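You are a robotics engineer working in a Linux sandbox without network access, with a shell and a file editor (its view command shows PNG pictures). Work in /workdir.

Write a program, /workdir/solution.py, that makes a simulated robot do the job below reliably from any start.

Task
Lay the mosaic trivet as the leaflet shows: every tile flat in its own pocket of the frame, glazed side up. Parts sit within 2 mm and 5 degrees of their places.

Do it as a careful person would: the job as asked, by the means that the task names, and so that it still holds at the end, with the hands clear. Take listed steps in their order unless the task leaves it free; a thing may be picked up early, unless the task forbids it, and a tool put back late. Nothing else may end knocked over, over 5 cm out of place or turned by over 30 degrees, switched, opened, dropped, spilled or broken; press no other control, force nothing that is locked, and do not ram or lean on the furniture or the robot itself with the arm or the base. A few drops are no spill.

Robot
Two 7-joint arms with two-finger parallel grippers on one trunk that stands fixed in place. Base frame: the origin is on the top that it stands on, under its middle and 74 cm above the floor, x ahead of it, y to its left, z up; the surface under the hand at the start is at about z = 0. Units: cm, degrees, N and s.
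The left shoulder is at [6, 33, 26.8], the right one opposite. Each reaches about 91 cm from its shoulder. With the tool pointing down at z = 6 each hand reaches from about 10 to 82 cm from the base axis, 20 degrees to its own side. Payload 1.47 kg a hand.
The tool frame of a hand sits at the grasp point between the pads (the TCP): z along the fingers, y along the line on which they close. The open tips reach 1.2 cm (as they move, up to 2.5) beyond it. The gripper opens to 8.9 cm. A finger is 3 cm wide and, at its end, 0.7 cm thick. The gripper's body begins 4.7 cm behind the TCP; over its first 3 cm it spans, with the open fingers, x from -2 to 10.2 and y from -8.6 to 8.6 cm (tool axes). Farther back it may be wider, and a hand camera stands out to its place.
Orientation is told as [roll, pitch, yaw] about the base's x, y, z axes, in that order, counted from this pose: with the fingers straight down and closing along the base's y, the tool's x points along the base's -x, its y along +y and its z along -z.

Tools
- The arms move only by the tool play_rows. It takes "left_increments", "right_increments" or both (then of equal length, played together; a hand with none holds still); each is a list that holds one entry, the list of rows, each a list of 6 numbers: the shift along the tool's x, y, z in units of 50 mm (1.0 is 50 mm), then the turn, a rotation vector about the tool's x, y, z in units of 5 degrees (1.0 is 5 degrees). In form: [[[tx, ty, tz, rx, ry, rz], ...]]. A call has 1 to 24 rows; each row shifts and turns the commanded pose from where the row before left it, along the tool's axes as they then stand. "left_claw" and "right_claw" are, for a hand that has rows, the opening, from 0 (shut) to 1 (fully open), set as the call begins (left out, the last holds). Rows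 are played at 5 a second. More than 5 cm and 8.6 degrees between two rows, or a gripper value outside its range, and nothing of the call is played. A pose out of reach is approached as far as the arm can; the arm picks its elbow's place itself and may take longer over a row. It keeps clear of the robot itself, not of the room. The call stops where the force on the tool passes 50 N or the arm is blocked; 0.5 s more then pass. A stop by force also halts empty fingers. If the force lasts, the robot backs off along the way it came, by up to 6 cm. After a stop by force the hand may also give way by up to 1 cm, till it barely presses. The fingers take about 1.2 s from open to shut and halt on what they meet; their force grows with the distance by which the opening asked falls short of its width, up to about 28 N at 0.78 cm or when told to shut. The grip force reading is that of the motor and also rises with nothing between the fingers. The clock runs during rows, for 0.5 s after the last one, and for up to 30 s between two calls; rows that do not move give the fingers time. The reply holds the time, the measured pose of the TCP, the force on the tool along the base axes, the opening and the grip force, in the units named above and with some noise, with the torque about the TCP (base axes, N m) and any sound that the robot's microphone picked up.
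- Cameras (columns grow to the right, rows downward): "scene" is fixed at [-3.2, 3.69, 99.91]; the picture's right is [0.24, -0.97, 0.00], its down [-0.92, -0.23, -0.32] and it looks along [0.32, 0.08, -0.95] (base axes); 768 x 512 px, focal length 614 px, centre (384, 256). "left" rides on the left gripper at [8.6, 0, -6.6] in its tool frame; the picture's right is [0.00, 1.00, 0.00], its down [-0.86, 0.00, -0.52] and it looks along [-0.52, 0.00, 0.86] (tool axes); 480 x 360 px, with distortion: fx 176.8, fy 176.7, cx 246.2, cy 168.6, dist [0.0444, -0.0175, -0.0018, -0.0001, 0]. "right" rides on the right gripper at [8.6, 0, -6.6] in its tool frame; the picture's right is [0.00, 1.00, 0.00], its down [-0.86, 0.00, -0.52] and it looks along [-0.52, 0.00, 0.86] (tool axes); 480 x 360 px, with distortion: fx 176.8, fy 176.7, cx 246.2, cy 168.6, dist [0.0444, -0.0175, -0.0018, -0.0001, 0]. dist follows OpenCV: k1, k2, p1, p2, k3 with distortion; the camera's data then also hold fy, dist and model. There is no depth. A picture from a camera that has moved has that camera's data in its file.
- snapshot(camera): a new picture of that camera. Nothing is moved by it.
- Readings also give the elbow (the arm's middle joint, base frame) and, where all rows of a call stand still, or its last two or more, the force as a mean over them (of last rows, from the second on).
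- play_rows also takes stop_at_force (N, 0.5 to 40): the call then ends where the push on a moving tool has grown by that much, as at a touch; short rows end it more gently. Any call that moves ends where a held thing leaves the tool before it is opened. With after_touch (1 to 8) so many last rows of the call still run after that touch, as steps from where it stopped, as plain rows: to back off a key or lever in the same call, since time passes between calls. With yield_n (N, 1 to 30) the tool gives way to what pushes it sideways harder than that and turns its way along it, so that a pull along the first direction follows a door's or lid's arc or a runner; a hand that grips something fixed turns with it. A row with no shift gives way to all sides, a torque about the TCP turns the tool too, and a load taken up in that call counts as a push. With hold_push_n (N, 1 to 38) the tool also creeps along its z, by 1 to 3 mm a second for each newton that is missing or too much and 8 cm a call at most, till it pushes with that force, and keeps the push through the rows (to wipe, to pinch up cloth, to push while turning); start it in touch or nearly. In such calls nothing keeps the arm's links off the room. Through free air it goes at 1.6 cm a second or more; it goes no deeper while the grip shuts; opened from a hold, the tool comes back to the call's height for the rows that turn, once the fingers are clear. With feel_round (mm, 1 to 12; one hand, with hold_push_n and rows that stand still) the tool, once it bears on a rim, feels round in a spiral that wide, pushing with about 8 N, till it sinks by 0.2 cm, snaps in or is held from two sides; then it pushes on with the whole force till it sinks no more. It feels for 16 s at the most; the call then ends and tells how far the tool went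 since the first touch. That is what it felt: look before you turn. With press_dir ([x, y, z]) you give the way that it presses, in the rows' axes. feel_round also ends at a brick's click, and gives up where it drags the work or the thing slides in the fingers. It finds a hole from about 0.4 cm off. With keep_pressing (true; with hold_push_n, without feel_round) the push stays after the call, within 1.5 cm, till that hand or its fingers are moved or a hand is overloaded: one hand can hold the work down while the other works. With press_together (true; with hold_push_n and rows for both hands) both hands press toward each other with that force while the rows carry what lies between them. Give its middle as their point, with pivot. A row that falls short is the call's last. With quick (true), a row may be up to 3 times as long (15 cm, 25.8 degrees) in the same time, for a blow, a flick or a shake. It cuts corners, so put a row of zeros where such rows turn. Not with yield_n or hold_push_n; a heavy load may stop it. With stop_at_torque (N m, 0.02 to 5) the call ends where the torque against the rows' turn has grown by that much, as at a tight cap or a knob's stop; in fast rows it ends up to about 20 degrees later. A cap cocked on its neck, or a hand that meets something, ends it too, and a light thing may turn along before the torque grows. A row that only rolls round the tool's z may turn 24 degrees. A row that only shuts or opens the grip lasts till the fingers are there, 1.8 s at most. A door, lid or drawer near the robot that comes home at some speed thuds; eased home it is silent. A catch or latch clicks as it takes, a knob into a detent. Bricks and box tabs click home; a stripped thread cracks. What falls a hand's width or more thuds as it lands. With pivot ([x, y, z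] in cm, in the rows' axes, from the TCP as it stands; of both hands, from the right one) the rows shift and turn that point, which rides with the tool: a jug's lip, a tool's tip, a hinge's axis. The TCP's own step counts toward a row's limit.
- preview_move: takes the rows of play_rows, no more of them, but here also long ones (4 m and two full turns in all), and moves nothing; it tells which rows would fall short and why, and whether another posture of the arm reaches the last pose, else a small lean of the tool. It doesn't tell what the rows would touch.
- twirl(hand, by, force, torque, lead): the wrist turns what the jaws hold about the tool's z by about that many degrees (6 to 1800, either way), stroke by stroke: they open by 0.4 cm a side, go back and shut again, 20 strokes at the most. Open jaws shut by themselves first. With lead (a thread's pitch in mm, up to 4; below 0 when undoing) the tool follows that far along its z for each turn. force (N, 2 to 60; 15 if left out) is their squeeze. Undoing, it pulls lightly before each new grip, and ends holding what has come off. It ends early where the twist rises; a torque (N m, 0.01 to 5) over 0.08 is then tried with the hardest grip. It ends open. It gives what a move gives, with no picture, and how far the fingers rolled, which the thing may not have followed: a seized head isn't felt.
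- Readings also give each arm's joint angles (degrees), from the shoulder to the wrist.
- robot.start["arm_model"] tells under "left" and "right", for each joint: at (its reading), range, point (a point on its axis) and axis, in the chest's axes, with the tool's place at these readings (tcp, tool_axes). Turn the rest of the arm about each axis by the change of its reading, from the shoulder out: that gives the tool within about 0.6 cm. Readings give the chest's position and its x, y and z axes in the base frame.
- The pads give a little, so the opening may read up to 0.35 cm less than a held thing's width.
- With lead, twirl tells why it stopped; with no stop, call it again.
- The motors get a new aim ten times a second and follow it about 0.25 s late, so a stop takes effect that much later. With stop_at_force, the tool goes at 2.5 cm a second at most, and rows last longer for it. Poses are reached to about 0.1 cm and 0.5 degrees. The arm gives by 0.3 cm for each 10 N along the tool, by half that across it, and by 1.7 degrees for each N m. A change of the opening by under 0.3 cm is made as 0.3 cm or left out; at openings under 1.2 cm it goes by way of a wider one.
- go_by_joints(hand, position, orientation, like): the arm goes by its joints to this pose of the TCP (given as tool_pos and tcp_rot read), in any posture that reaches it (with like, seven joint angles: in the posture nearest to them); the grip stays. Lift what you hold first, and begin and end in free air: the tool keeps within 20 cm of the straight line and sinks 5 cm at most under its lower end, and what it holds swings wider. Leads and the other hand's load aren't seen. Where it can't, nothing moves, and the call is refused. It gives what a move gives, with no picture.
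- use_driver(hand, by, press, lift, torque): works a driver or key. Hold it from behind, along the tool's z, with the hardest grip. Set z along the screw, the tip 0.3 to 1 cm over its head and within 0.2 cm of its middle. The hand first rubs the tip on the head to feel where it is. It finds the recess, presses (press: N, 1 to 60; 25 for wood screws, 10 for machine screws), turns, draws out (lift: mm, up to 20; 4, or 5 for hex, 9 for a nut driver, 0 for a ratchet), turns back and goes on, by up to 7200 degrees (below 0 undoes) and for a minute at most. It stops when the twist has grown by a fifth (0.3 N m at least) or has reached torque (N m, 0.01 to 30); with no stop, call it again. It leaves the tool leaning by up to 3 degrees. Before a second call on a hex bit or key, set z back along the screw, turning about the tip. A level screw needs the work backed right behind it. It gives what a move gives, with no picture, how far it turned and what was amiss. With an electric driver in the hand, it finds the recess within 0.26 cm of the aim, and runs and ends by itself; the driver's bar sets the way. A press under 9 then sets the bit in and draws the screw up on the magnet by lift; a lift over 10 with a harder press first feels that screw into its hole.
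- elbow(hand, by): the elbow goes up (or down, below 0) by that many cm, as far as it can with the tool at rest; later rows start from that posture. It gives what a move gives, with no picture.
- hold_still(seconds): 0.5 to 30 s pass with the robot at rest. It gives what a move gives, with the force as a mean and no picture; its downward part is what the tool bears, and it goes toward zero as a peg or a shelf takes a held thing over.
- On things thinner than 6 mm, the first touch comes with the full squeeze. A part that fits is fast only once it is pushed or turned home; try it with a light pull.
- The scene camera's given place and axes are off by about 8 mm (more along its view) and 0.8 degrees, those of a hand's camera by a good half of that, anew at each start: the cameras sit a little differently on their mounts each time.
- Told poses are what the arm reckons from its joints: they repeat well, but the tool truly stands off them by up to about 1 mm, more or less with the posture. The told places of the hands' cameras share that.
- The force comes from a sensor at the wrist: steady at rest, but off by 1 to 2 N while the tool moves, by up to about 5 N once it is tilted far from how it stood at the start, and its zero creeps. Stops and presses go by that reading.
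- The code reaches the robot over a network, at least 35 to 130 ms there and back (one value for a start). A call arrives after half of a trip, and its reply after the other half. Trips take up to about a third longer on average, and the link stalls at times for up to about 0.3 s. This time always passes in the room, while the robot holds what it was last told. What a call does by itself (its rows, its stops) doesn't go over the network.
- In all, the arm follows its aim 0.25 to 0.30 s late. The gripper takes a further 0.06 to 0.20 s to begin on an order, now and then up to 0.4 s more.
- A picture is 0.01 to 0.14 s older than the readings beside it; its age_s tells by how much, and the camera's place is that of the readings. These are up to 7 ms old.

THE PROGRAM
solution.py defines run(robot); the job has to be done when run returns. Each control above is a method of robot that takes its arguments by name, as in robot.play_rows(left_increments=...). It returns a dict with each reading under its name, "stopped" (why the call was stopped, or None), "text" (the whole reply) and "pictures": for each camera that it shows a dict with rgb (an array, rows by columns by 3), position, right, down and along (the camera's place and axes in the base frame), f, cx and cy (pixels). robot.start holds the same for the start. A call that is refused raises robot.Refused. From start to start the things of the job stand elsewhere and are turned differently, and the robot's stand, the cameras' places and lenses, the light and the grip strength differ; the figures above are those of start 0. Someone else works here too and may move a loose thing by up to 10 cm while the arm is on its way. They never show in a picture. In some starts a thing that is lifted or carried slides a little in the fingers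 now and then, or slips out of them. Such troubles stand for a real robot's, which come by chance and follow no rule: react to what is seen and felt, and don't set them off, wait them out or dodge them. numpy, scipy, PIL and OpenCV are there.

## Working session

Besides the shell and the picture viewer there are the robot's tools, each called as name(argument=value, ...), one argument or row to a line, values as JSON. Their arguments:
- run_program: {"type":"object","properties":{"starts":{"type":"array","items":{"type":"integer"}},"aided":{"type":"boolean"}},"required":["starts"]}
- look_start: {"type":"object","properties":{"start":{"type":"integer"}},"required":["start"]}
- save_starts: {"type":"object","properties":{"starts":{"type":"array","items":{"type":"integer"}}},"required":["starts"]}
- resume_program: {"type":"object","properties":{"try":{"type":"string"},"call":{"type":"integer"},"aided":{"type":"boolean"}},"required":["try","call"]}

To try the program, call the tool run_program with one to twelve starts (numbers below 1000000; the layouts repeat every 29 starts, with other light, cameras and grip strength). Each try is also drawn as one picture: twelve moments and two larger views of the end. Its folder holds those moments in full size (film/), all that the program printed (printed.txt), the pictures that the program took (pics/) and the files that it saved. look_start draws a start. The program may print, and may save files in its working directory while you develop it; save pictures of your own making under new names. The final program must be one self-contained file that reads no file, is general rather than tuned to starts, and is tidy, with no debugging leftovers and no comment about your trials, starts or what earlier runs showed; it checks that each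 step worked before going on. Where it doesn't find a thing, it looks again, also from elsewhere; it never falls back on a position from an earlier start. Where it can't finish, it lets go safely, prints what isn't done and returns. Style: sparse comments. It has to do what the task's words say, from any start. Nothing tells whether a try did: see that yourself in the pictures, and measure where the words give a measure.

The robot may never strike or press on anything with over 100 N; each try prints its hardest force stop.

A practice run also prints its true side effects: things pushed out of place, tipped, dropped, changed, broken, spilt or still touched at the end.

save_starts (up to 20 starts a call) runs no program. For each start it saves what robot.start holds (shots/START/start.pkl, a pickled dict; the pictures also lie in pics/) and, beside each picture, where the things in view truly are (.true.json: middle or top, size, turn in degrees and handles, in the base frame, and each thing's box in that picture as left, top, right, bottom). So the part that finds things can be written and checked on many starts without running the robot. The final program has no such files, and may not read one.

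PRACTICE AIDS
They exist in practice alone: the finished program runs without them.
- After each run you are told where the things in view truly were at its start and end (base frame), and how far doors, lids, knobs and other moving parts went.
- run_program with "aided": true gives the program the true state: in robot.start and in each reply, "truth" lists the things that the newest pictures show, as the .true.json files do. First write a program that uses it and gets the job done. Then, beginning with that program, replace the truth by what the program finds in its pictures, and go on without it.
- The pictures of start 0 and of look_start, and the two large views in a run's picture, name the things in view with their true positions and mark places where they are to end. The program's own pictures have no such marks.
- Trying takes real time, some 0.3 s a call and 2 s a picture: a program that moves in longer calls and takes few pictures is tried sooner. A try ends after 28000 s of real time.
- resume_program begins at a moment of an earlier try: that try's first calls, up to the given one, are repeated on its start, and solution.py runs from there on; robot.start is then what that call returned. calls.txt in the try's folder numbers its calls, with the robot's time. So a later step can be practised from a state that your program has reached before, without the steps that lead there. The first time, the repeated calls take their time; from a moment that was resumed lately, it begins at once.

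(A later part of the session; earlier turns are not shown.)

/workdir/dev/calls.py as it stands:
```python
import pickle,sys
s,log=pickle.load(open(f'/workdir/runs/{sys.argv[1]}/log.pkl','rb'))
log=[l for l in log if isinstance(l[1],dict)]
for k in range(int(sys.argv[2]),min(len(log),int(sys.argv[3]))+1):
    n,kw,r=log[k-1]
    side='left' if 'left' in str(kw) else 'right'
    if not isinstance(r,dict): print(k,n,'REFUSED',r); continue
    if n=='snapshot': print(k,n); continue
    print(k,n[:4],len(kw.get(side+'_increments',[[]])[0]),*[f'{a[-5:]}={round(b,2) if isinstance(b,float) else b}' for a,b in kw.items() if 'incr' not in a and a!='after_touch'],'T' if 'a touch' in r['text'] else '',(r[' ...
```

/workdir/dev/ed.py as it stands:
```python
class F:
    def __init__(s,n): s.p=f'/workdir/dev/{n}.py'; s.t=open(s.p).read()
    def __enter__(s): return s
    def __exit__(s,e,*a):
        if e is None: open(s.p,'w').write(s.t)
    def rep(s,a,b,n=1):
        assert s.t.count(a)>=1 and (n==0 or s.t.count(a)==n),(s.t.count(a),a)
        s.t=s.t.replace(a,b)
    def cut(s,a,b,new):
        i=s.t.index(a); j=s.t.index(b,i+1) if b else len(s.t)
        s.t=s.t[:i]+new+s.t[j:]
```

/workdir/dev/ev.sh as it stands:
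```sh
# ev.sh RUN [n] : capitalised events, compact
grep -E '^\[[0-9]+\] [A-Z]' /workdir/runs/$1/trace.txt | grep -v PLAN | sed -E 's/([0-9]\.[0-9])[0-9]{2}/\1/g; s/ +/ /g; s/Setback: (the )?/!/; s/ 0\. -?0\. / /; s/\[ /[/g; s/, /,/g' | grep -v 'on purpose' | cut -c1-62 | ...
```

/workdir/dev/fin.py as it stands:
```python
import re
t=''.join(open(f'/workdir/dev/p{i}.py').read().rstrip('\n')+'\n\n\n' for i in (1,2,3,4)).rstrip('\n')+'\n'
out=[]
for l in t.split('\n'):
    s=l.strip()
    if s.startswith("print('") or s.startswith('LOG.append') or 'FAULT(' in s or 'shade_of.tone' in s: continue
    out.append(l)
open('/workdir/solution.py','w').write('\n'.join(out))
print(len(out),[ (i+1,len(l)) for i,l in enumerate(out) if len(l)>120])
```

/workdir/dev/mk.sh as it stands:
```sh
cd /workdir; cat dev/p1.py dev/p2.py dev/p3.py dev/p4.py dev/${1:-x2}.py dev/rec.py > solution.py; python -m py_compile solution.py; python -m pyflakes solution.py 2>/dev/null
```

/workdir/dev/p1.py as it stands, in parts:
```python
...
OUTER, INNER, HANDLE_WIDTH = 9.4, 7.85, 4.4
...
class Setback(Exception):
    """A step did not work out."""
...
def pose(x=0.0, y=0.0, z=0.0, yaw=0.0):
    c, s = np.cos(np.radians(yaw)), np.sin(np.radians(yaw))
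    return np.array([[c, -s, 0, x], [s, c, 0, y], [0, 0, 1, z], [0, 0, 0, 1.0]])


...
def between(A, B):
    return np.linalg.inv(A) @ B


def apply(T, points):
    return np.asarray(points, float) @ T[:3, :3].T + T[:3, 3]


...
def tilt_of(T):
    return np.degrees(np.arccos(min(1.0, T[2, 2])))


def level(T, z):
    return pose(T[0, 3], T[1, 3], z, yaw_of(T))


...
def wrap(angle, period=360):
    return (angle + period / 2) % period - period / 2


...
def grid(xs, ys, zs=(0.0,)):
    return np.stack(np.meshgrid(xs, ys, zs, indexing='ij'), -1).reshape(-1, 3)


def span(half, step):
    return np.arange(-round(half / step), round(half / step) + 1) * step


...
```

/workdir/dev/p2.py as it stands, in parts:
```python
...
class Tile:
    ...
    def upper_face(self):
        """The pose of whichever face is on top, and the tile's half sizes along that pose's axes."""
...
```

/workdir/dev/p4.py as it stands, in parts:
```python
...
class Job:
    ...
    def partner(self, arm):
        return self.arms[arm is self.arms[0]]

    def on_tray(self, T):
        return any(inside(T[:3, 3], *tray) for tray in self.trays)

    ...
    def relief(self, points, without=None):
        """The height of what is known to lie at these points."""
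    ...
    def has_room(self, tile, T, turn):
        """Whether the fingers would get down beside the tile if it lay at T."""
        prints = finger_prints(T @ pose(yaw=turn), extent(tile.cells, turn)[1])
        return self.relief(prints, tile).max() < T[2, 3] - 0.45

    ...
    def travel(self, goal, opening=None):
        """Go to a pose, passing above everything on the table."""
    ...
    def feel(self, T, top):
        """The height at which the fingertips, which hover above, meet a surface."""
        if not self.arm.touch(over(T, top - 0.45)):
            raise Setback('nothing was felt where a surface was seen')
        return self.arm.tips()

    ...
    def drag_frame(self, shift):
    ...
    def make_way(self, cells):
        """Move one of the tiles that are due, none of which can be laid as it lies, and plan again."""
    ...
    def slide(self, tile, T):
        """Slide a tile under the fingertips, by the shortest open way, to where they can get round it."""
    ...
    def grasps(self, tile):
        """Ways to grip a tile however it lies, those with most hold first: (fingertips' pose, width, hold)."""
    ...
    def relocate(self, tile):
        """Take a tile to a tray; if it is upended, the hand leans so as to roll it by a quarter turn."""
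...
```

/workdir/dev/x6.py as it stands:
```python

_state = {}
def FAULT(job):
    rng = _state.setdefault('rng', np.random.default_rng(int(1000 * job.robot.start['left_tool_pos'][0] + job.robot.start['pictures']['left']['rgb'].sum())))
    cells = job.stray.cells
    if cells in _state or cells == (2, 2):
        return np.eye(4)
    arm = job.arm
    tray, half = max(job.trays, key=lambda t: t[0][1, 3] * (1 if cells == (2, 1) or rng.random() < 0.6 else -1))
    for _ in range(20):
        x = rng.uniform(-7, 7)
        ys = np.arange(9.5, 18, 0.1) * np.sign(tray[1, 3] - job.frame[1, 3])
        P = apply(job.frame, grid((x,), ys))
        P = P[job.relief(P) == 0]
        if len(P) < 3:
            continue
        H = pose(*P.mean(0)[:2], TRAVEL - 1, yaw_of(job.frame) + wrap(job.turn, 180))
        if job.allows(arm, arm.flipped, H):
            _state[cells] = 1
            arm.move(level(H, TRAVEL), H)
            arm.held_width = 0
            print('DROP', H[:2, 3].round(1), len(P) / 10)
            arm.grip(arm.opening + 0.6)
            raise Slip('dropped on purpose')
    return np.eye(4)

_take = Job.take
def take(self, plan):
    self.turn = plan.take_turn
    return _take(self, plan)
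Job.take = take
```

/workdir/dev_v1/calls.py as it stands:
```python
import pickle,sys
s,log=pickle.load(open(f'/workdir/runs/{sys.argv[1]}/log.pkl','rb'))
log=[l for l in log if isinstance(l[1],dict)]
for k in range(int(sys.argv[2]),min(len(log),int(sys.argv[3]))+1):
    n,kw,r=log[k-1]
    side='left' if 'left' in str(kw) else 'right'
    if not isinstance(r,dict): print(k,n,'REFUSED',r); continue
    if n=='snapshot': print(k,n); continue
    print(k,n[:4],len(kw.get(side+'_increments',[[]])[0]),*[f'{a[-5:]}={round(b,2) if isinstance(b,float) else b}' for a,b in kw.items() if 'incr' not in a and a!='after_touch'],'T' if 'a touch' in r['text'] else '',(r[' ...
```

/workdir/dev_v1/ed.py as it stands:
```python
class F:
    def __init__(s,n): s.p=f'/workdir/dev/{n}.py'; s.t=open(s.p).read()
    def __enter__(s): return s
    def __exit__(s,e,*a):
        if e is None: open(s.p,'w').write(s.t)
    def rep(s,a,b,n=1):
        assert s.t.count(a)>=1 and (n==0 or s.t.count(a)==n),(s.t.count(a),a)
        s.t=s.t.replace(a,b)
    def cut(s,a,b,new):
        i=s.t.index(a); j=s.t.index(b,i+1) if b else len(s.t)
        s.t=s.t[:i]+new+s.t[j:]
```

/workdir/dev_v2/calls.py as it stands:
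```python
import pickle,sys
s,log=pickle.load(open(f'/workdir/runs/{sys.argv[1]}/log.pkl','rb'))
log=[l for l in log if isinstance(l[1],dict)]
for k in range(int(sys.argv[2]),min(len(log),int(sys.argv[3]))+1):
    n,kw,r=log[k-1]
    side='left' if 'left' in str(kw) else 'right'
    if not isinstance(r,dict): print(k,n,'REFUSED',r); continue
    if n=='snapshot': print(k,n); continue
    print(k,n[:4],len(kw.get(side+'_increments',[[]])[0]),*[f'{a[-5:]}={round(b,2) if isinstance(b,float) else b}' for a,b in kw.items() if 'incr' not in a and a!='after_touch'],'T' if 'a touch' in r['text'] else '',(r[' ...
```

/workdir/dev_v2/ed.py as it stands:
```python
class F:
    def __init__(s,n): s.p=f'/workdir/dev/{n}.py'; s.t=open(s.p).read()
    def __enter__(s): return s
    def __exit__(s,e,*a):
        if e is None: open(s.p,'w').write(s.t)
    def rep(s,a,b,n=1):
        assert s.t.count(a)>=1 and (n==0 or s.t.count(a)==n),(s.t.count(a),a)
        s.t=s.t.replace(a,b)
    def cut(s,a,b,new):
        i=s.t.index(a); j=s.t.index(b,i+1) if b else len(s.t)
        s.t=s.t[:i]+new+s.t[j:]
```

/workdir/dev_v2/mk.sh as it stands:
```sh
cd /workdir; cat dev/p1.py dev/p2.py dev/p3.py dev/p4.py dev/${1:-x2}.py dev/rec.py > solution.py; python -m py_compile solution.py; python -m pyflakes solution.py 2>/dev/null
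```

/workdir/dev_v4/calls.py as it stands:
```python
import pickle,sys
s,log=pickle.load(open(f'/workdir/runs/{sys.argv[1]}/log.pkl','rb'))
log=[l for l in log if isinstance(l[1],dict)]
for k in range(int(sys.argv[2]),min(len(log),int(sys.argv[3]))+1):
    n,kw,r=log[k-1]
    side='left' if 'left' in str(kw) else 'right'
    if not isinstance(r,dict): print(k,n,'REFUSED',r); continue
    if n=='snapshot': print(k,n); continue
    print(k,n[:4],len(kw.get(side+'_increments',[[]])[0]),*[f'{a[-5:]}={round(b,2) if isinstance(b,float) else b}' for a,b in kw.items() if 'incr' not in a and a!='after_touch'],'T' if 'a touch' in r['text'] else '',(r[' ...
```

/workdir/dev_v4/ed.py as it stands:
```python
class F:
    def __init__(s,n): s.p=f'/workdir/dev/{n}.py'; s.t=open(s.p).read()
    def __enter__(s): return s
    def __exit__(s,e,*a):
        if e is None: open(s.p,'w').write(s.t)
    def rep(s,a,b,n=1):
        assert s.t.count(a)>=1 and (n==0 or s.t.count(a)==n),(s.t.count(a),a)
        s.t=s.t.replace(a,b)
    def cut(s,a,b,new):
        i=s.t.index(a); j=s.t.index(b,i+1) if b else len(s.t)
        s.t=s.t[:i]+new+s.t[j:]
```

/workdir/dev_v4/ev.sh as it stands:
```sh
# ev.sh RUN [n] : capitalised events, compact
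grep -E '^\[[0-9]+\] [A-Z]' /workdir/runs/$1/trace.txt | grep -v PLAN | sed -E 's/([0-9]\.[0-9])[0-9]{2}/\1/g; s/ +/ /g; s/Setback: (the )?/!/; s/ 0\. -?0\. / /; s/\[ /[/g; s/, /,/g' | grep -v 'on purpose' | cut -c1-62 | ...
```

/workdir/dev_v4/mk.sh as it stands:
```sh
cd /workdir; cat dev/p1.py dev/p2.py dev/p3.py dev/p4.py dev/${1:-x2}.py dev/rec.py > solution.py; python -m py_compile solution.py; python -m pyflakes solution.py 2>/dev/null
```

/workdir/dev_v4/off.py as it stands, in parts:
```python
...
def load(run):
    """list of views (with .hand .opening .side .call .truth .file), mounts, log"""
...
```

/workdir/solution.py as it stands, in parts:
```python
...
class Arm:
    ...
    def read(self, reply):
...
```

View /workdir/v/a.png

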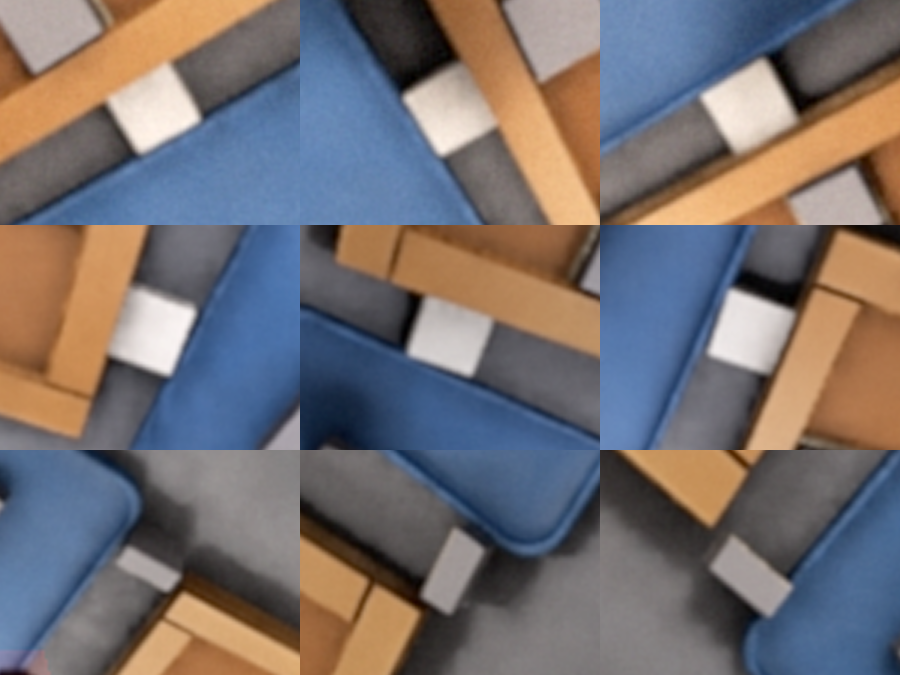

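```bash
cd /workdir && python - <<'E'
import pickle,re
for run,k in (('028_start45',381),('028_start45',613),('028_start45',834),('028_start17',430),('028_start44',886),('026_start49',505),('028_start45',272)):
    s,log=pickle.load(open(f'/workdir/runs/{run}/log.pkl','rb'))
    log=[l for l in log if isinstance(l[1],dict)]
    for j in (k-2,k-1):
        n,kw,r=log[j]; side='left' if 'left' in str(kw) else 'right'
        if n=='snapshot': continue
        t=r['text']; i=t.find('out of reach')
        print(run,j+1,r[side+'_tool_pos'],r[side+'_tcp_rot'],r[side+'_opening'],r[side+'_joint angles'],t[i+45:i+260].split('\n')[0] if i>0 else '')
E
```

```text
028_start45 380 [7.51, 2.59, 21.07] [0.4, -0.1, 19.8] 8.88 [50.0, -38.1, 32.6, 148.0, 21.1, 67.3, -92.1] n: row 20 (row 20: the arm would meet the robot's body; short by 0.6 cm and 0.0 degrees)
028_start45 381 [7.48, 2.5, 21.09] [0.4, 0.0, 19.9] 8.88 [50.0, -37.9, 32.6, 147.9, 21.1, 67.2, -92.0] n: row 1 (row 1: the arm would meet the robot's body; short by 0.5 cm and 0.0 degrees)
028_start45 612 [7.46, 2.52, 21.11] [0.1, -0.2, 19.6] 8.88 [48.2, -39.0, 34.2, 148.0, 22.3, 67.6, -93.3] n: row 20 (row 20: the arm would meet the robot's body; short by 0.4 cm and 0.0 degrees)
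028_start45 613 [7.48, 2.52, 21.13] [0.1, -0.1, 19.6] 8.88 [48.2, -39.1, 34.1, 148.0, 22.3, 67.6, -93.4] n: row 1 (row 1: the arm would meet the robot's body; short by 0.6 cm and 0.0 degrees)
028_start45 833 [7.38, 2.48, 21.39] [0.2, -0.2, 19.7] 8.88 [49.7, -38.4, 32.9, 147.6, 21.2, 67.8, -92.1] n: row 21 (row 21: the arm would meet the robot's body; short by 0.9 cm and 0.0 degrees)
028_start45 834 [7.38, 2.49, 21.38] [0.2, -0.2, 19.7] 8.88 [49.7, -38.4, 32.9, 147.6, 21.2, 67.8, -92.1] n: row 1 (row 1: the arm would meet the robot's body; short by 0.6 cm and 0.0 degrees)
028_start17 429 [22.84, 13.82, 6.72] [0.1, -0.1, 0.4] 1.31 [-13.9, 11.2, 69.6, 142.4, 161.4, -35.2, 71.1] 
028_start17 430 [23.46, 30.29, 6.82] [-0.1, 0.2, -77.1] 1.31 [-79.7, 46.9, 112.0, 165.0, 123.3, -54.0, 5.8] n: row 15 (row 15: the arm would meet the robot's body; short by 1.1 cm and 4.0 degrees)
028_start44 885 [24.69, 10.52, 6.8] [0.2, -0.1, -4.9] 1.32 [-1.2, 18.0, 60.8, 135.2, 154.1, -38.7, 74.1] 
028_start44 886 [23.37, 30.13, 6.84] [0.1, -0.2, -82.8] 5.83 [-83.0, 41.3, 114.3, 164.5, 127.4, -49.2, -4.4] n: row 15 (row 15: the arm would meet the robot's body; short by 1.4 cm and 4.0 degrees)
026_start49 504 [28.81, 30.84, 8.86] [-0.1, 0.0, -91.5] 5.56 [51.0, 55.7, 34.3, 63.8, -29.9, 68.7, -4.7] 
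026_start49 505 [27.26, 25.28, 14.48] [0.3, -0.1, -43.1] 8.84 [36.1, 43.4, 48.2, 83.1, -33.6, 68.3, -48.1] n: row 9 (row 9: the arm would meet the other arm; short by 1.2 cm and 7.0 degrees)
028_start45 271 [24.96, 3.93, 4.77] [-0.1, -0.2, 179.4] 0.0 [14.9, -2.1, 42.5, 154.0, 3.3, 27.8, 53.8] 
028_start45 272 [24.96, 3.97, 4.82] [-0.1, -0.2, 179.4] 0.48 [14.9, -2.3, 42.5, 154.0, 3.6, 27.9, 53.6] 
```

```bash
cd /workdir/dev && python - <<'E'
from ed import F
with F('p4') as f:
    f.cut("""        T = tile.upper_face()[0]
        hemmed""","    def make_way(self, cells):",'''        T, flat = tile.upper_face()[0], abs(wrap(tilt_of(tile.pose), 180)) < 8
        if self.hemmed_in(tile) and self.widen_gap(T) and not flat:
            return
        if flat and self.hemmed_in(tile) and self.setbacks % 4 < 3:
            self.slide(tile, level(T, T[2, 3]))
        else:
            self.relocate(tile)

    def hemmed_in(self, tile):
        T = tile.upper_face()[0]
        if self.on_tray(T):
            return not any(self.has_room(tile, T, turn) for turn in (0, 90))
        return self.grasps(tile)[0][2] < 0.55

    def widen_gap(self, T):
        """Shift the frame away from a tile that has fallen beside it; returns whether there was room to."""
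        x, y, _ = between(self.frame, T)[:3, 3]
        if abs(x) > OUTER + 2.5 or not OUTER < abs(y) < OUTER + 3 or self.on_tray(T):
            return False
        away, steps = -np.sign(y), np.arange(0.2, 4, 0.2)
        ground = self.relief(apply(self.frame, grid(span(OUTER, 0.5), away * (OUTER + steps))))
        room = 0.2 * np.cumprod(ground.reshape(-1, len(steps)).max(0) == 0).sum()
        if room > 0.7:
            self.drag_frame(pose(*away * room * self.frame[:3, 1]))
        return room > 0.7

''')
    f.rep("""        self.travel(H, 0.3)
        self.feel(H, T[2, 3])
        arm = self.arm
""","""        arm = self.arm
        self.travel(H, 0.3)
        if self.feel(H, T[2, 3]) - arm.rise > T[2, 3] + 0.25:
            raise Setback('the fingertips do not get down to the tile')
""")
    f.rep("""            if own < 8.2 or other < np.interp(T[2, 3], (9, 13), (10.5, 15.5)):
""","""            if own < 8.2 or other < np.interp(T[2, 3], (9, 13), (10.5, 15.5)) or mast < 4:
""")
    f.rep("""            own, other = (np.linalg.norm(body[:, :2] - a.base, axis=1).min() for a in (arm, self.partner(arm)))
""","""            own, other, mast = (np.linalg.norm(body[:, :2] - foot, axis=1).min()
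                                for foot in (arm.base, self.partner(arm).base, 0))
""")
    f.rep("clear of the leaflet and of both arms' bases.","clear of the leaflet, the arms' bases and the camera's mast.")
with F('x6') as f:
    f.rep("(1 if cells == (2, 1) or rng.random() < 0.6 else -1))","side)")
    f.rep("    arm = job.arm\n","    arm = job.arm\n    side = rng.choice([-1, 1])\n")
E
cat >> x6.py <<'E'

class Done(Exception): pass
_plan = Job.plan
def plan(self, cells):
    if cells == (2, 2):
        print('The small and oblong tiles are laid.')
        raise Done
    return _plan(self, cells)
Job.plan = plan
_r = run
def run(robot):
    with suppress(Done):
        _r(robot)
E
bash mk.sh x6
```

```text
(no output)
```

run_program(
  starts=[43,44,45,46,49],
  aided=true,
)

```text
start 43: the program ran to its end; ended at 1427 s after 534 calls; force stops 0; side effects: none; picture: runs/029_start43/film.png
truly, at the start (base frame, cm): trivet frame middle [31.0, 5.0, 1.1], turned -90.0 degrees; large black tile middle [37.7, 38.7, 0.9], turned -4.0 degrees; large white tile middle [38.6, -13.2, 0.9], turned -87.0 degrees; large grey tile middle [22.3, 23.3, 0.9], turned -88.0 degrees; large black tile middle [22.8, -28.1, 0.9], turned 5.0 degrees; oblong white tile middle [37.7, 23.3, 0.9], turned -84.0 degrees; oblong black tile middle [38.2, -28.5, 0.9], turned -98.0 degrees; oblong white tile middle [31.4, 28.3, 0.9], turned -169.0 degrees; oblong black tile middle [33.5, -22.3, 0.9], turned 19.0 degrees; oblong white tile middle [22.1, 40.8, 0.9], turned 62.0 degrees; oblong grey tile middle [23.2, -12.7, 0.9], turned -9.0 degrees; small grey tile middle [37.7, 31.0, 0.9], turned -83.0 degrees; small grey tile middle [40.4, -19.0, 0.9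], turned 106.0 degrees; small white tile middle [30.0, 38.7, 0.9], turned -5.0 degrees; small grey tile middle [30.9, -12.9, 0.9], turned -98.0 degrees; small black tile middle [30.0, 23.3, 0.9], turned -86.0 degrees
truly, at the end (base frame, cm): trivet frame middle [30.9, 7.8, 1.1], turned -89.0 degrees; large black tile middle [37.7, 38.7, 0.9], turned -4.0 degrees; large white tile middle [38.6, -13.2, 0.9], turned -87.0 degrees; large grey tile middle [22.3, 23.3, 0.9], turned -88.0 degrees; large black tile middle [22.8, -28.1, 0.9], turned 5.0 degrees; oblong white tile middle [29.3, 14.3, 2.0], turned 0.0 degrees; oblong black tile middle [30.7, 7.8, 2.0], turned -90.0 degrees; oblong white tile middle [24.3, 6.4, 2.0], turned -179.0 degrees; oblong black tile middle [35.9, 5.2, 2.0], turned -90.0 degrees; oblong white tile middle [34.6, 9.0, 2.0], turned 1.0 degrees; oblong grey tile middle [22.9, 12.9, 2.0], turned 90.0 degrees; small grey tile middle [33.3, 6.4, 2.0], turned 0.0 degrees; small grey tile middle [35.9, 1.3, 2.0], turned 91.0 degrees; small white tile middle [22.9, 9.0, 2.0], turned -89.0 degrees; small grey tile middle [28.1, 1.3, 2.0], turned -89.0 degrees; small black tile middle [25.5, 14.2, 2.0], turned -89.0 degrees
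[531] The small and oblong tiles are laid.

start 44: the program ran to its end; ended at 1234 s after 474 calls; force stops 0; side effects: none; picture: runs/029_start44/film.png
truly, at the start (base frame, cm): trivet frame middle [31.0, 15.0, 1.1], turned -90.0 degrees; large black tile middle [37.7, 48.7, 0.9], turned -4.0 degrees; large white tile middle [37.9, -3.9, 0.9], turned -90.0 degrees; large grey tile middle [22.3, 33.3, 0.9], turned -88.0 degrees; large black tile middle [21.7, -19.7, 0.9], turned 146.0 degrees; oblong white tile middle [37.7, 33.3, 0.9], turned -84.0 degrees; oblong black tile middle [34.9, -16.1, 0.9], turned 17.0 degrees; oblong white tile middle [30.0, 41.0, 0.9], turned -3.0 degrees; oblong black tile middle [29.5, -10.9, 0.9], turned -101.0 degrees; oblong white tile middle [22.3, 48.7, 0.9], turned -94.0 degrees; oblong grey tile middle [22.5, -2.6, 0.9], turned -12.0 degrees; small grey tile middle [37.7, 41.0, 0.9], turned -83.0 degrees; small grey tile middle [28.9, -18.3, 0.9], turned -100.0 degrees; small white tile middle [30.0, 48.7, 0.9], turned -5.0 degrees; small grey tile middle [30.2, -3.2, 0.9], turned -101.0 degrees; small black tile middle [30.0, 33.3, 0.9], turned -86.0 degrees
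truly, at the end (base frame, cm): trivet frame middle [31.0, 13.2, 1.1], turned -91.0 degrees; large black tile middle [37.7, 48.7, 0.9], turned -4.0 degrees; large white tile middle [37.9, -3.9, 0.9], turned -90.0 degrees; large grey tile middle [22.3, 33.3, 0.9], turned -88.0 degrees; large black tile middle [21.7, -19.7, 0.9], turned 146.0 degrees; oblong white tile middle [29.6, 19.7, 2.0], turned -1.0 degrees; oblong black tile middle [30.8, 13.1, 2.0], turned 89.0 degrees; oblong white tile middle [24.3, 11.9, 2.0], turned -1.0 degrees; oblong black tile middle [35.9, 10.5, 2.0], turned -91.0 degrees; oblong white tile middle [34.7, 14.4, 2.0], turned 180.0 degrees; oblong grey tile middle [23.0, 18.4, 2.0], turned 89.0 degrees; small grey tile middle [33.4, 11.8, 2.0], turned -91.0 degrees; small grey tile middle [28.2, 11.9, 2.0], turned 179.0 degrees; small white tile middle [30.8, 17.0, 2.0], turned 179.0 degrees; small grey tile middle [35.9, 6.5, 2.0], turned -91.0 degrees; small black tile middle [25.7, 19.8, 2.0], turned -91.0 degrees
[471] The small and oblong tiles are laid.

start 45: the program ran to its end; ended at 1205 s after 472 calls; force stops 0; side effects: none; picture: runs/029_start45/film.png
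truly, at the start (base frame, cm): trivet frame middle [36.0, 15.0, 1.1], turned -90.0 degrees; large black tile middle [40.2, 50.8, 0.9], turned -89.0 degrees; large white tile middle [43.5, -4.0, 0.9], turned -88.0 degrees; large grey tile middle [27.3, 33.3, 0.9], turned -88.0 degrees; large black tile middle [29.0, -17.2, 0.9], turned 60.0 degrees; oblong white tile middle [42.7, 33.3, 0.9], turned -84.0 degrees; oblong black tile middle [45.3, -20.6, 0.9], turned -116.0 degrees; oblong white tile middle [37.8, 41.1, 0.9], turned -72.0 degrees; oblong black tile middle [36.9, -13.9, 0.9], turned -37.0 degrees; oblong white tile middle [25.8, 48.5, 0.9], turned -103.0 degrees; oblong grey tile middle [28.1, -3.3, 0.9], turned -9.0 degrees; small grey tile middle [32.0, 42.4, 0.9], turned 98.0 degrees; small grey tile middle [43.1, -11.7, 0.9], turned -90.0 degrees; small white tile middle [32.6, 51.0, 0.9], turned -53.0 degrees; small grey tile middle [35.8, -3.7, 0.9], turned -99.0 degrees; small black tile middle [35.0, 33.3, 0.9], turned -86.0 degrees
truly, at the end (base frame, cm): trivet frame middle [35.9, 17.6, 1.1], turned -89.0 degrees; large black tile middle [40.2, 50.8, 0.9], turned -89.0 degrees; large white tile middle [43.5, -4.0, 0.9], turned -88.0 degrees; large grey tile middle [27.3, 33.3, 0.9], turned -88.0 degrees; large black tile middle [29.0, -17.2, 0.9], turned 60.0 degrees; oblong white tile middle [39.6, 19.0, 2.0], turned 1.0 degrees; oblong black tile middle [40.9, 15.1, 2.0], turned 91.0 degrees; oblong white tile middle [29.2, 16.2, 2.0], turned 1.0 degrees; oblong black tile middle [35.7, 17.6, 2.0], turned -89.0 degrees; oblong white tile middle [34.2, 24.1, 2.0], turned -179.0 degrees; oblong grey tile middle [27.8, 22.7, 2.0],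 turned -89.0 degrees; small grey tile middle [33.2, 11.0, 2.0], turned -179.0 degrees; small grey tile middle [38.2, 16.3, 2.0], turned 1.0 degrees; small white tile middle [27.9, 18.8, 2.0], turned 1.0 degrees; small grey tile middle [41.0, 11.2, 2.0], turned -89.0 degrees; small black tile middle [33.2, 13.6, 2.0], turned 1.0 degrees
[469] The small and oblong tiles are laid.

start 46: the program ran to its end; ended at 1227 s after 494 calls; force stops 0; side effects: none; picture: runs/029_start46/film.png
truly, at the start (base frame, cm): trivet frame middle [31.0, 20.0, 1.1], turned -90.0 degrees; large black tile middle [37.7, 53.7, 0.9], turned -4.0 degrees; large white tile middle [37.7, 1.7, 0.9], turned -86.0 degrees; large grey tile middle [22.3, 38.3, 0.9], turned -88.0 degrees; large black tile middle [27.0, -15.5, 0.9], turned 119.0 degrees; oblong white tile middle [37.7, 38.3, 0.9], turned -84.0 degrees; oblong black tile middle [20.9, -13.0, 0.9], turned 87.0 degrees; oblong white tile middle [29.0, 46.8, 0.9], turned 141.0 degrees; oblong black tile middle [28.7, -6.0, 0.9], turned -154.0 degrees; oblong white tile middle [22.3, 53.7, 0.9], turned -94.0 degrees; oblong grey tile middle [22.3, 1.7, 0.9], turned -7.0 degrees; small grey tile middle [35.7, 43.6, 0.9], turned 167.0 degrees; small grey tile middle [41.5, -5.1, 0.9], turned -59.0 degrees; small white tile middle [32.1, 56.7, 0.9], turned 175.0 degrees; small grey tile middle [30.0, 1.7, 0.9], turned -97.0 degrees; small black tile middle [30.0, 38.3, 0.9], turned -86.0 degrees
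truly, at the end (base frame, cm): trivet frame middle [30.9, 22.7, 1.1], turned -89.0 degrees; large black tile middle [37.7, 53.7, 0.9], turned -4.0 degrees; large white tile middle [37.7, 1.7, 0.9], turned -86.0 degrees; large grey tile middle [22.3, 38.3, 0.9], turned -88.0 degrees; oblong white tile middle [34.6, 24.1, 2.0], turned -179.0 degrees; oblong black tile middle [36.0, 20.2, 2.0], turned 91.0 degrees; oblong white tile middle [24.2, 21.3, 2.0], turned 1.0 degrees; oblong black tile middle [30.7, 22.7, 2.0], turned 91.0 degrees; oblong white tile middle [29.3, 29.2, 2.0], turned -180.0 degrees; oblong grey tile middle [22.8, 27.8, 2.0], turned -89.0 degrees; small grey tile middle [33.3, 21.4, 2.0], turned -179.0 degrees; small grey tile middle [36.0, 16.3, 2.0], turned 1.0 degrees; small white tile middle [22.9, 23.9, 2.0], turned 91.0 degrees; small grey tile middle [28.3, 16.2, 2.0], turned -89.0 degrees; small black tile middle [28.2, 18.8, 2.0], turned 0.0 degrees; small grey tile middle [28.1, 21.4, 2.0], turned -89.0 degrees
[491] The small and oblong tiles are laid.

start 49: the program ran to its end; ended at 1305 s after 501 calls; force stops 0; side effects: none; picture: runs/029_start49/film.png
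truly, at the start (base frame, cm): trivet frame middle [31.0, 20.0, 1.1], turned -90.0 degrees; large black tile middle [39.1, 55.0, 0.9], turned 118.0 degrees; large white tile middle [37.7, 1.7, 0.9], turned -86.0 degrees; large grey tile middle [22.3, 38.3, 0.9], turned -88.0 degrees; large black tile middle [23.3, -12.2, 0.9], turned 175.0 degrees; oblong white tile middle [37.7, 38.3, 0.9], turned -84.0 degrees; oblong black tile middle [36.8, -6.4, 0.9], turned 77.0 degrees; oblong white tile middle [30.0, 46.0, 0.9], turned -3.0 degrees; oblong black tile middle [31.0, -7.1, 0.9], turned -176.0 degrees; oblong white tile middle [23.7, 50.8, 0.9], turned -6.0 degrees; oblong grey tile middle [22.3, 1.7, 0.9], turned -7.0 degrees; small grey tile middle [26.4, 57.3, 0.9], turned 17.0 degrees; small grey tile middle [41.7, -5.2, 0.9], turned -78.0 degrees; small white tile middle [31.2, 52.0, 0.9], turned 42.0 degrees; small grey tile middle [30.0, 1.7, 0.9], turned -97.0 degrees; small black tile middle [30.0, 38.3, 0.9], turned -86.0 degrees
truly, at the end (base frame, cm): trivet frame middle [31.0, 17.3, 1.1], turned -91.0 degrees; large black tile middle [39.1, 55.0, 0.9], turned 118.0 degrees; large white tile middle [37.7, 1.7, 0.9], turned -86.0 degrees; large grey tile middle [22.3, 38.3, 0.9], turned -88.0 degrees; large black tile middle [23.3, -12.2, 0.9], turned 175.0 degrees; oblong white tile middle [34.7, 18.6, 2.0], turned -1.0 degrees; oblong black tile middle [35.9, 14.7, 2.0], turned 89.0 degrees; oblong white tile middle [29.6, 23.8, 2.0], turned 0.0 degrees; oblong black tile middle [30.8, 17.3, 2.0], turned -91.0 degrees; oblong white tile middle [24.3, 16.1, 2.0], turned -1.0 degrees; oblong grey tile middle [23.0, 22.6, 2.0], turned 89.0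 degrees; small grey tile middle [33.4, 15.9, 2.0], turned 89.0 degrees; small grey tile middle [28.2, 10.8, 2.0], turned -1.0 degrees; small white tile middle [23.0, 18.7, 2.0], turned -1.0 degrees; small grey tile middle [28.1, 16.1, 2.0], turned -91.0 degrees; small black tile middle [25.7, 23.8, 2.0], turned -1.0 degrees
[498] The small and oblong tiles are laid.
```

```bash
cd /workdir; for r in 43 44 45 46 49; do echo $r; bash dev/ev.sh 029_start$r 60; done
```

```text
43
[74] DROP [23.2 -5.6] 2.3;[85] STRAY (1,1) 3 [23.3 -5.9 1.9] 46 0.5;[85] RELOCATE [23.3 -5.5 1.9 ] 89 0 2.4 False;[91] !fingers did not close on the tile;[103] STRAY (1,1) 3 [23.2 -5.6 1.1] 17 0.47;[107] DRAG -0.0462698737185596 4.39;[119] STRAY (1,1) 3 [23.1 -5.5 0.8] 4 0.74;[283] RELOCATE [23.1 -4.7 0.15 ] -86 0 2.4 False;[426] DROP [24.1 -4.3] 5.1;[443] STRAY (2,1) 3 [24.0 -4.2 0.9] 1 0.86;[448] SLIDE [22.0 40.7 1.4 ] [2.2 -1.0 0. ];[493] RELOCATE [24.1 -4.4 0.15 ] -87 0 5.0 False;[531] The small and oblong tiles are laid.;
44
[66] DROP [28.8 26.1] 3.2;[79] STRAY (1,1) 4 [28.01 26.1 1. ] 0 0.89;[194] DRAG 0.0939454230099069 4.4;[199] RELOCATE [28.1 25.3 0.15 ] -90 0 2.4 False;[238] SLIDE [38.8 -22.0 1.4 ] [0.1 1.4 0. ];[270] SLIDE [32.8 -21.8 1.4 ] [1.0 1.1 0. ];[323] DROP [35.3 25.2] 5.1;[340] STRAY (2,1) 4 [35.3 25.3 0.9] 1 0.87;[471] The small and oblong tiles are laid.;
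45
[4] !it found no way there; nothing moved;[79] DROP [41.2 3.8] 3.5;[91] STRAY (1,1) 3 [41.12 3.7 1.0] 6 0.78;[229] DRAG -0.0399395801520284 4.39;[234] RELOCATE [41.1 4.4 0.15 ] 82 0 2.4 False;[272] SLIDE [32.5 51.0 1.4 ] [-1.2 -0.8 0. ];[317] DROP [37.1 5.1] 6.1;[332] STRAY (2,1) 3 [36.9 5.1 1.06 ] 1 1.0;[435] SLIDE [45.3 -20.4 1.4 ] [-3. 0. 0.];[469] The small and oblong tiles are laid.;
46
[68] DROP [32.4 8.8] 3.5;[82] STRAY (1,1) 3 [32.45 8.9 0.9] 7 0.81;[185] SLIDE [31.9 56.7 1.4 ] [-0.7 -0.6 0. ];[220] SLIDE [41.5 -4.8 1.4 ] [-3.3 1.0 0. ];[257] DRAG -0.0102056121025638 4.41;[262] RELOCATE [32.4 10.1 0.15 ] 84 0 2.4 False;[321] DROP [30.9 10.4] 5.8;[336] STRAY (2,1) 3 [30.9 9.8 0.9] 2 1.01;[454] SLIDE [40.3 36.72 1.4 ] [-1.9 0.2 0. ];[491] The small and oblong tiles are laid.;
49
[69] DROP [30.1 31. ] 3.0;[84] STRAY (1,1) 4 [30.3 30.9 1.2] 26 0.78;[89] DRAG 0.03050395128537934 4.39;[104] STRAY (1,1) 4 [30.1 31.0 0.89 ] 6 0.89;[169] RELOCATE [30.1 29.84 0.15 ] -84 0 2.4 False;[231] SLIDE [26.4 57.24 1.4 ] [-0.8 -1.7 0. ];[264] SLIDE [29.52 -16.6 1.4 ] [0.4 0.8 0. ];[297] SLIDE [41.7 -5.0 1.4 ] [-6.6 -10.6 0. ];[301] !stopped in row 24 (right hand): the held thing left the;[314] STRAY (1,1) 3 [38.7 -10.3 1.3] 2 0.79;[353] DROP [33.7 29.7] 5.9;[371] STRAY (2,1) 4 [33.7 29.0 0.8] 1 0.9;[498] The small and oblong tiles are laid.;
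```

```bash
cd /workdir; python dev/calls.py 029_start49 298 303; python dev/calls.py 026_start49 271 276; python dev/fin.py; sed -n '/^# -* the job/,$p' solution.py | sed -n '1,130p'
```

```text
298 play 9 _claw=0.03   [41.71, -4.96, 6.81] [0.1, 0.0, -42.2] [0.3, -0.4, -0.1] 0.29 0.0
299 play 6 force=5   [41.81, -5.03, 4.48] [-0.1, 0.0, -42.1] [0.1, -0.6, -0.1] 0.29 0.0
300 play 20 force=1.5 T  [41.79, -5.05, 3.82] [0.0, 0.0, -42.1] [0.0, -1.0, 2.9] 0.0 12.6
301 play 24 ush_n=5  stopped in row 24 (right hand): the held thing left the tool; the comm [37.76, -11.65, 3.84] [-0.1, 0.0, -41.5] [-0.1, -1.6, 3.8] 0.36 0.1
302 play 5 _claw=0.1   [37.74, -11.65, 3.84] [0.1, -0.2, -41.5] [-0.1, -1.3, 3.5] 0.75 0.0
303 play 5   [37.86, -11.49, 8.8] [0.3, -0.3, -41.5] [0.4, -0.4, 0.2] 0.75 0.1
271 play 6 force=5   [41.69, -5.03, 4.49] [-0.2, 0.1, -2.6] [0.2, -0.5, -0.1] 0.36 0.1
272 play 20 force=1.5 T  [41.67, -5.0, 3.87] [-0.2, 0.1, -2.6] [-0.1, -0.9, 2.6] 0.36 0.0
273 play 24 ush_n=5   [37.47, -11.94, 3.81] [-0.2, -0.4, -2.0] [0.2, 0.1, 7.0] 0.0 21.9
274 play 11 ush_n=5  stopped in row 3 (right hand): the held thing left the tool; the comma [37.22, -12.35, 3.88] [-0.2, -0.2, -2.0] [-0.3, -1.3, 3.9] 0.36 0.0
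275 play 5 _claw=0.1   [37.15, -12.4, 3.89] [-0.2, -0.2, -2.2] [0.5, -1.4, 2.9] 0.92 0.0
276 play 5   [37.22, -12.32, 8.76] [0.4, -0.2, -2.0] [0.3, -0.6, -0.2] 0.96 0.0
1380 []
# ---------------------------------------------------------------- the job

FLAT = [1, 1, 0.001, 0.001, 0.001, 10]
FEELER = 1.3
GRIP_DEPTH = 0.72
TAKE_LEAN, LEAVE_LEAN = -22, 65
HAND_OUTLINE = np.r_[grid((-1.5, 1.5), (-3.6, 3.6), (-2.5,)), grid((-2, 2), (-8.6, 8.6), (4.7,)),
                     grid((-10.2,), (-2.5, 2.5), (4.7,)), grid((-4.5, 4.5), (-7, 7), (7.7,))]
CALIBRATION_STANDS = [(82, (-1, 0)), (-8, (-4, 5)), (-8, (3, -5)), (-50, (-1, 0)), (-100, (-1, 0))]
PATIENCE = 14


def over(T, z, opening=FEELER, lean=0):
    """The hand's pose with its fingertips at height z above a place."""
    return level(T, z) @ tipped(pitch=lean) @ pose(z=tip_reach(opening))


def facing(T, z, ahead=0.0, heading=0.0, step=30):
    """Hand poses all round a place, those nearest to a heading first."""
    return [pose(*T[:2, 3], z, heading + turn) @ pose(ahead) for turn in sorted(range(-180, 180, step), key=abs)]


def tile_stand(H, ahead):
    return level(H, TRAVEL) @ pose(yaw=8) @ pose(ahead)


def finger_prints(H, width):
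    """The ground that the fingertips need on their way down to grip this width."""
    ys = width / 2 + np.linspace(0.1, 1.4, 5)
    return apply(H, grid(np.linspace(-1.7, 1.7, 9), np.r_[ys, -ys]))


def extent(cells, turn):
    """A tile's length and width as a hand turned by a multiple of 90 degrees meets them."""
    return 2 * np.roll(half_of(cells), turn // 90)


@dataclass
class Plan:
    """Who takes which tile where; the turns are the hand's, against the tile and against the pocket."""
    arm: Arm
    flipped: bool
    tile: Tile
    pocket: Pocket
    take_turn: int
    lay_turn: int
    ahead: float


class Job:
    def __init__(self, robot):
        self.robot = robot
        self.arms = [Arm(robot, 'left'), Arm(robot, 'right')]
        self.frame = self.leaflet = None
        self.pockets, self.trays, self.tiles, self.tried = [], [], [], []
        # The one tile that has left its known place and is not yet laid.
        self.stray = None
        self.lost_at, self.doubted = [], []
        self.headings = cycle((0, 45, -45, 20, -70))
        self.setbacks = self.searches = 0

    def open_pockets(self):
        return [p for p in self.pockets if not p.filled]

    def ready_arms(self):
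        return [arm for arm in self.arms if arm.calibrated]

    def partner(self, arm):
        return self.arms[arm is self.arms[0]]

    def on_tray(self, T):
        return any(inside(T[:3, 3], *tray) for tray in self.trays)

    # ---- where the hands can go

    def relief(self, points, without=None):
        """The height of what is known to lie at these points."""
        blocks = [(T @ pose(z=dz), half - inset) for T, half in self.trays
                  for dz, inset in ((0, -0.2), (TRAY_FLOOR - TRAY_RIM, 0.7))]
        blocks += [(self.leaflet @ pose(10, 0, 9), (10, CARD_WIDTH / 2))]
        blocks += [(self.frame, OUTER), (self.frame @ pose(OUTER), 3),
                   (self.frame @ pose(z=RIB_HEIGHT - POCKET_DEPTH), INNER - 0.1)]
        blocks += [(self.frame @ p.pose @ pose(z=0 if p.filled else -THICK), half_of(p.cells)) for p in self.pockets]
        blocks += [(t.pose, half_of(t.cells)) for t in self.tiles if t is not without]
        height = np.zeros(len(points))
        for T, half in blocks:
            height[inside(points, T, half)] = T[2, 3]
        return height

    def allows(self, arm, flipped, *poses):
        """Whether the arm reaches these poses, clear of the leaflet, the arms' bases and the camera's mast."""
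        for T in poses:
            if not arm.reaches(T, flipped) or self.partner(arm).polar(T)[0] < (28 if flipped else 20.5):
                return False
            body = apply(T, HAND_OUTLINE)
            own, other, mast = (np.linalg.norm(body[:, :2] - foot, axis=1).min()
                                for foot in (arm.base, self.partner(arm).base, 0))
            if own < 8.2 or other < np.interp(T[2, 3], (9, 13), (10.5, 15.5)) or mast < 4:
                return False
            if self.leaflet is not None:
                wrist = pose(*T[:3, 3], arm.polar(T)[1]) @ pose(7.6 if flipped else 0)
                body = np.r_[body, apply(wrist, grid((0, 5), (-7, 7), (21,)))]
                up, right, out = apply(np.linalg.inv(self.leaflet @ CARD_FACE), body).T
                if np.max([out, abs(right) - CARD_WIDTH / 2, up - CARD_HEIGHT], 0).min() < 1.2:
                    return False
        return True

    def has_room(self, tile, T, turn):
        """Whether the fingers would get down beside the tile if it lay at T."""
        prints = finger_prints(T @ pose(yaw=turn), extent(tile.cells, turn)[1])
        return self.relief(prints, tile).max() < T[2, 3] - 0.45

    def tries(self, H, within):
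        return sum(apart(T, H) < within and abs(wrap(yaw_of(T) - yaw_of(H), 180)) < 30 for T in self.tried)

    def effort(self, arm, flipped):
        near = arm.polar(pose(33, 14) if self.frame is None else self.frame)[0] < 42
        return 2 * (arm is not self.arm) + 4 * (flipped != arm.flipped) + 2 * (flipped != near)

    def engage(self, arm, flipped):
        self.partner(arm).park()
        if arm.flipped != flipped or arm.cramped():
            arm.park(flipped)
        self.arm = arm

    def travel(self, goal, opening=None):
        """Go to a pose, passing above everything on the table."""
        arm = self.arm
        up, across = (pose(z=max(0, TRAVEL - T[2, 3])) @ T for T in (arm.aim, goal))
```

```bash
cd /workdir/dev && python - <<'E'
from ed import F
with F('p4') as f:
    f.rep("self.travel(H, 0.3)","self.travel(H, 0.6)")
E
python fin.py; cd ..; python -m py_compile solution.py; sed -n '/    def travel/,/    def plan/p' solution.py | head -150; python - <<'E'
import ast,builtins,re
src=open('/workdir/solution.py').read(); t=ast.parse(src)
names=[n.name for n in ast.walk(t) if isinstance(n,(ast.FunctionDef,ast.ClassDef))]+[n.id for n in ast.walk(t) if isinstance(n,ast.Name) and isinstance(n.ctx,ast.Store)]+[a.asname or a.name for n in ast.walk(t) if isinstance(n,(ast.Import,ast.ImportFrom)) for a in n.names]
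print('once only:',[n for n in set(names) if len(re.findall(r'\b'+n+r'\b',src))<2])
args=[a.arg for a in ast.walk(t) if isinstance(a,ast.arg)]+[h.name for h in ast.walk(t) if isinstance(h,ast.ExceptHandler)]
print('undefined:',{n.id for n in ast.walk(t) if isinstance(n,ast.Name)}-set(names)-set(args)-set(dir(builtins)))
for f in ast.walk(t):
    if isinstance(f,ast.FunctionDef):
        st={n.id for n in ast.walk(f) if isinstance(n,ast.Name) and isinstance(n.ctx,ast.Store)}|{a.arg for a in f.args.args}; ld={n.id for n in ast.walk(f) if isinstance(n,ast.Name) and isinstance(n.ctx,ast.Load)}
        if st-ld-{'_','self'}: print(f.name,st-ld-{'_','self'})
E
```

```text
1380 []
    def travel(self, goal, opening=None):
        """Go to a pose, passing above everything on the table."""
        arm = self.arm
        up, across = (pose(z=max(0, TRAVEL - T[2, 3])) @ T for T in (arm.aim, goal))
        arm.move(up, across, opening=opening, rest=2)
        arm.raise_elbow()
        if across[2, 3] > goal[2, 3]:
            arm.move(goal, step=0.5, stop_at_force=5)

    def reach(self, choices, arms=None, postures=(True, False), shift=(0, 0, 0)):
        """Engage the handiest arm for these poses; returns those that it may go to and shift from."""
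        allowed = {way: [H for H in choices if self.allows(*way, H, pose(*shift) @ H)]
                   for way in product(arms or self.ready_arms() or self.arms, postures)}
        ways = [way for way in allowed if allowed[way]]
        if not ways:
            raise OutOfReach('no arm reaches the place')
        way = min(ways, key=lambda way: self.effort(*way) - 7 * min(len(allowed[way]) / len(choices), 0.6)
                  + 3 * (way[0].polar(choices[0])[0] > 58))
        self.engage(*way)
        return allowed[way]

    def visit(self, choices, arms=None, opening=None):
        goal = self.reach(choices, arms)[0]
        self.travel(goal, opening)
        return goal

    def feel(self, T, top):
        """The height at which the fingertips, which hover above, meet a surface."""
        if not self.arm.touch(over(T, top - 0.45)):
            raise Setback('nothing was felt where a surface was seen')
        return self.arm.tips()

    # ---- finding things

    def find_frame(self):
        places = [(36, 14), (36, -8), (36, 36), (28, 14), (44, 0), (36, -30)]
        for x, y in places if self.frame is None else [self.frame[:2, 3]] + places:
            self.visit(facing(pose(x, y), 24, -6, 8), opening=FULL_OPEN)
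            view = self.arm.look()
            score, frame = spot_frame(view, x, y, 24)
            frame = fit_rim(view, frame, [1, 1, 1, 1, 1, 3]) if score > 0.35 else None
            if frame is not None:
                self.frame = level(frame, RIM_HEIGHT)
                self.note_trays(view, self.frame)
                return
        raise Setback('the frame is nowhere to be seen')

    def note_trays(self, view, place):
        """Keep the first sight of each tray until there is one from straight above."""
        for tray in spot_trays(view, level(place, TRAY_RIM)):
            others = [t for t in self.trays if apart(t[0], tray[0]) > 20]
            if len(others) == len(self.trays) or apart(tray[0], place) < 11:
                self.trays = others + [tray]

    def view_frame(self, arms=None):
        self.visit(facing(self.frame, 14, 2, 8 + 25 * (self.setbacks % 3)), arms, FULL_OPEN)
        view = self.arm.look()
        self.refit_frame(view)
        return view

    def refit_frame(self, view):
        frame = fit_rim(view, pose(z=self.arm.rise) @ self.frame, [1, 1, 0.03, 0.1, 0.1, 3])
        if frame is None:
            raise Setback('the frame has moved')
        self.frame = level(frame, RIM_HEIGHT)

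    def calibrate(self, arm):
        """Learn how the hand's camera sits by viewing the frame from several sides and touching its rim."""
        self.visit(facing(self.frame, 15, -1, -8), [arm], 3.0)
        views = [arm.look()]
        guess = spot_frame(views[0], *self.frame[:2, 3], 14)[1]
        for turn, shift in CALIBRATION_STANDS:
            stand = level(guess, 8) @ pose(yaw=turn) @ pose(*shift)
            if self.allows(arm, arm.flipped, stand):
                self.visit([stand], [arm])
                views.append(arm.look())
        frames = [fit_rim(view, guess, [1, 1, 1, 1, 1, 3], (22, 10, 4, 2)) for view in views]
        views, frames = ([item for item, T in zip(items, frames) if T is not None] for items in (views, frames))
        if len(views) < 4:
            raise Setback('the frame was not seen well enough')
        mount, frame = fit_mount(views, frames, arm.mount)
        spots = facing(frame, RIM_HEIGHT + 3.1, -(OUTER + INNER) / 2, yaw_of(frame), 90)
        arm.rise = self.feel(self.visit(spots, [arm], FEELER), RIM_HEIGHT) - RIM_HEIGHT
        arm.lift(TRAVEL)
        arm.mount, self.frame = pose(z=arm.rise) @ mount, frame
        views.append(self.view_frame([arm]))
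        self.pockets = self.pockets or read_pockets(views, frame)
        arm.calibrated = True

    def study_leaflet(self):
        middle = np.median([T[:2, 3] for T in [self.frame] + [tray for tray, _ in self.trays]], 0)
        near = pose(middle[0] + 17, self.frame[1, 3])
        for x, y, z in ((-4, -12, 17), (-4, -3, 17), (-4, -21, 17), (-12, -12, 14), (-6, 8, 17), (3, -12, 29)):
            with suppress(Setback):
                self.visit(facing(near @ pose(x, y), z)[:3], opening=FULL_OPEN)
                self.leaflet = read_leaflet(self.arm.look(), near, self.pockets)
                return
        raise Setback('the leaflet cannot be read')

    def survey(self, place, heading):
        arms = [min(self.ready_arms(), key=lambda arm: arm.polar(place)[0])]
        self.visit(facing(place, 20, -3, heading)[:3] + facing(pose(4) @ place, 22, -5, heading), arms, FULL_OPEN)
        view = self.arm.look()
        self.note_trays(view, place)
        tiles = spot_tiles(view, level(place, TRAY_FLOOR + THICK), 20)
        for tile in tiles:
            middle, eye = tile.pose[:3, 3], view.camera[:3, 3]
            if not self.on_tray(tile.pose):
                tile.pose[:3, 3] = eye + (middle - eye) * (eye[2] - THICK) / (eye[2] - middle[2])
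            behind = inside(middle, self.leaflet @ pose(20), (20, CARD_WIDTH / 2 + 2))
            if not (behind or inside(middle, self.frame, OUTER + 0.5) or shows_back(view, tile)):
                self.tiles = [t for t in self.tiles if apart(t.pose, tile.pose) > 2] + [tile]

    def take_stock(self):
        """Find a tile for each open pocket; if some are missing, look from other sides and farther out."""
        self.tiles, self.stray = [], None
        for x, y in [(0, 0), (0, 0)] + [(-13, 0), (13, 0), (0, 13), (0, -13)] * (self.setbacks > 3):
            heading = next(self.headings)
            trays = sorted((T for T, _ in self.trays), key=lambda T: self.arm.polar(T)[0])
            beside = [pose(y=side) @ self.frame for side in (26, -26)] * (len(trays) < 2)
            for place in trays + beside + self.lost_at:
                with suppress(OutOfReach):
                    self.survey(pose(x, y) @ place, heading)
                missing = (Counter((p.cells, p.shade) for p in self.open_pockets())
                           - Counter((t.cells, t.shade) for t in self.tiles))
                if not missing:
                    return
        cells, shade = min(missing)
        places = self.lost_at + [self.frame] + trays
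        self.stray = Tile(cells, places[self.searches % len(places)], shade)
        self.searches += 1
        raise Setback(f'a tile is missing ({SIZES[cells]}, {shade})')

    # ---- one tile

    def plan(self, cells):
once only: ['run']
undefined: set()
take {'y'}
```

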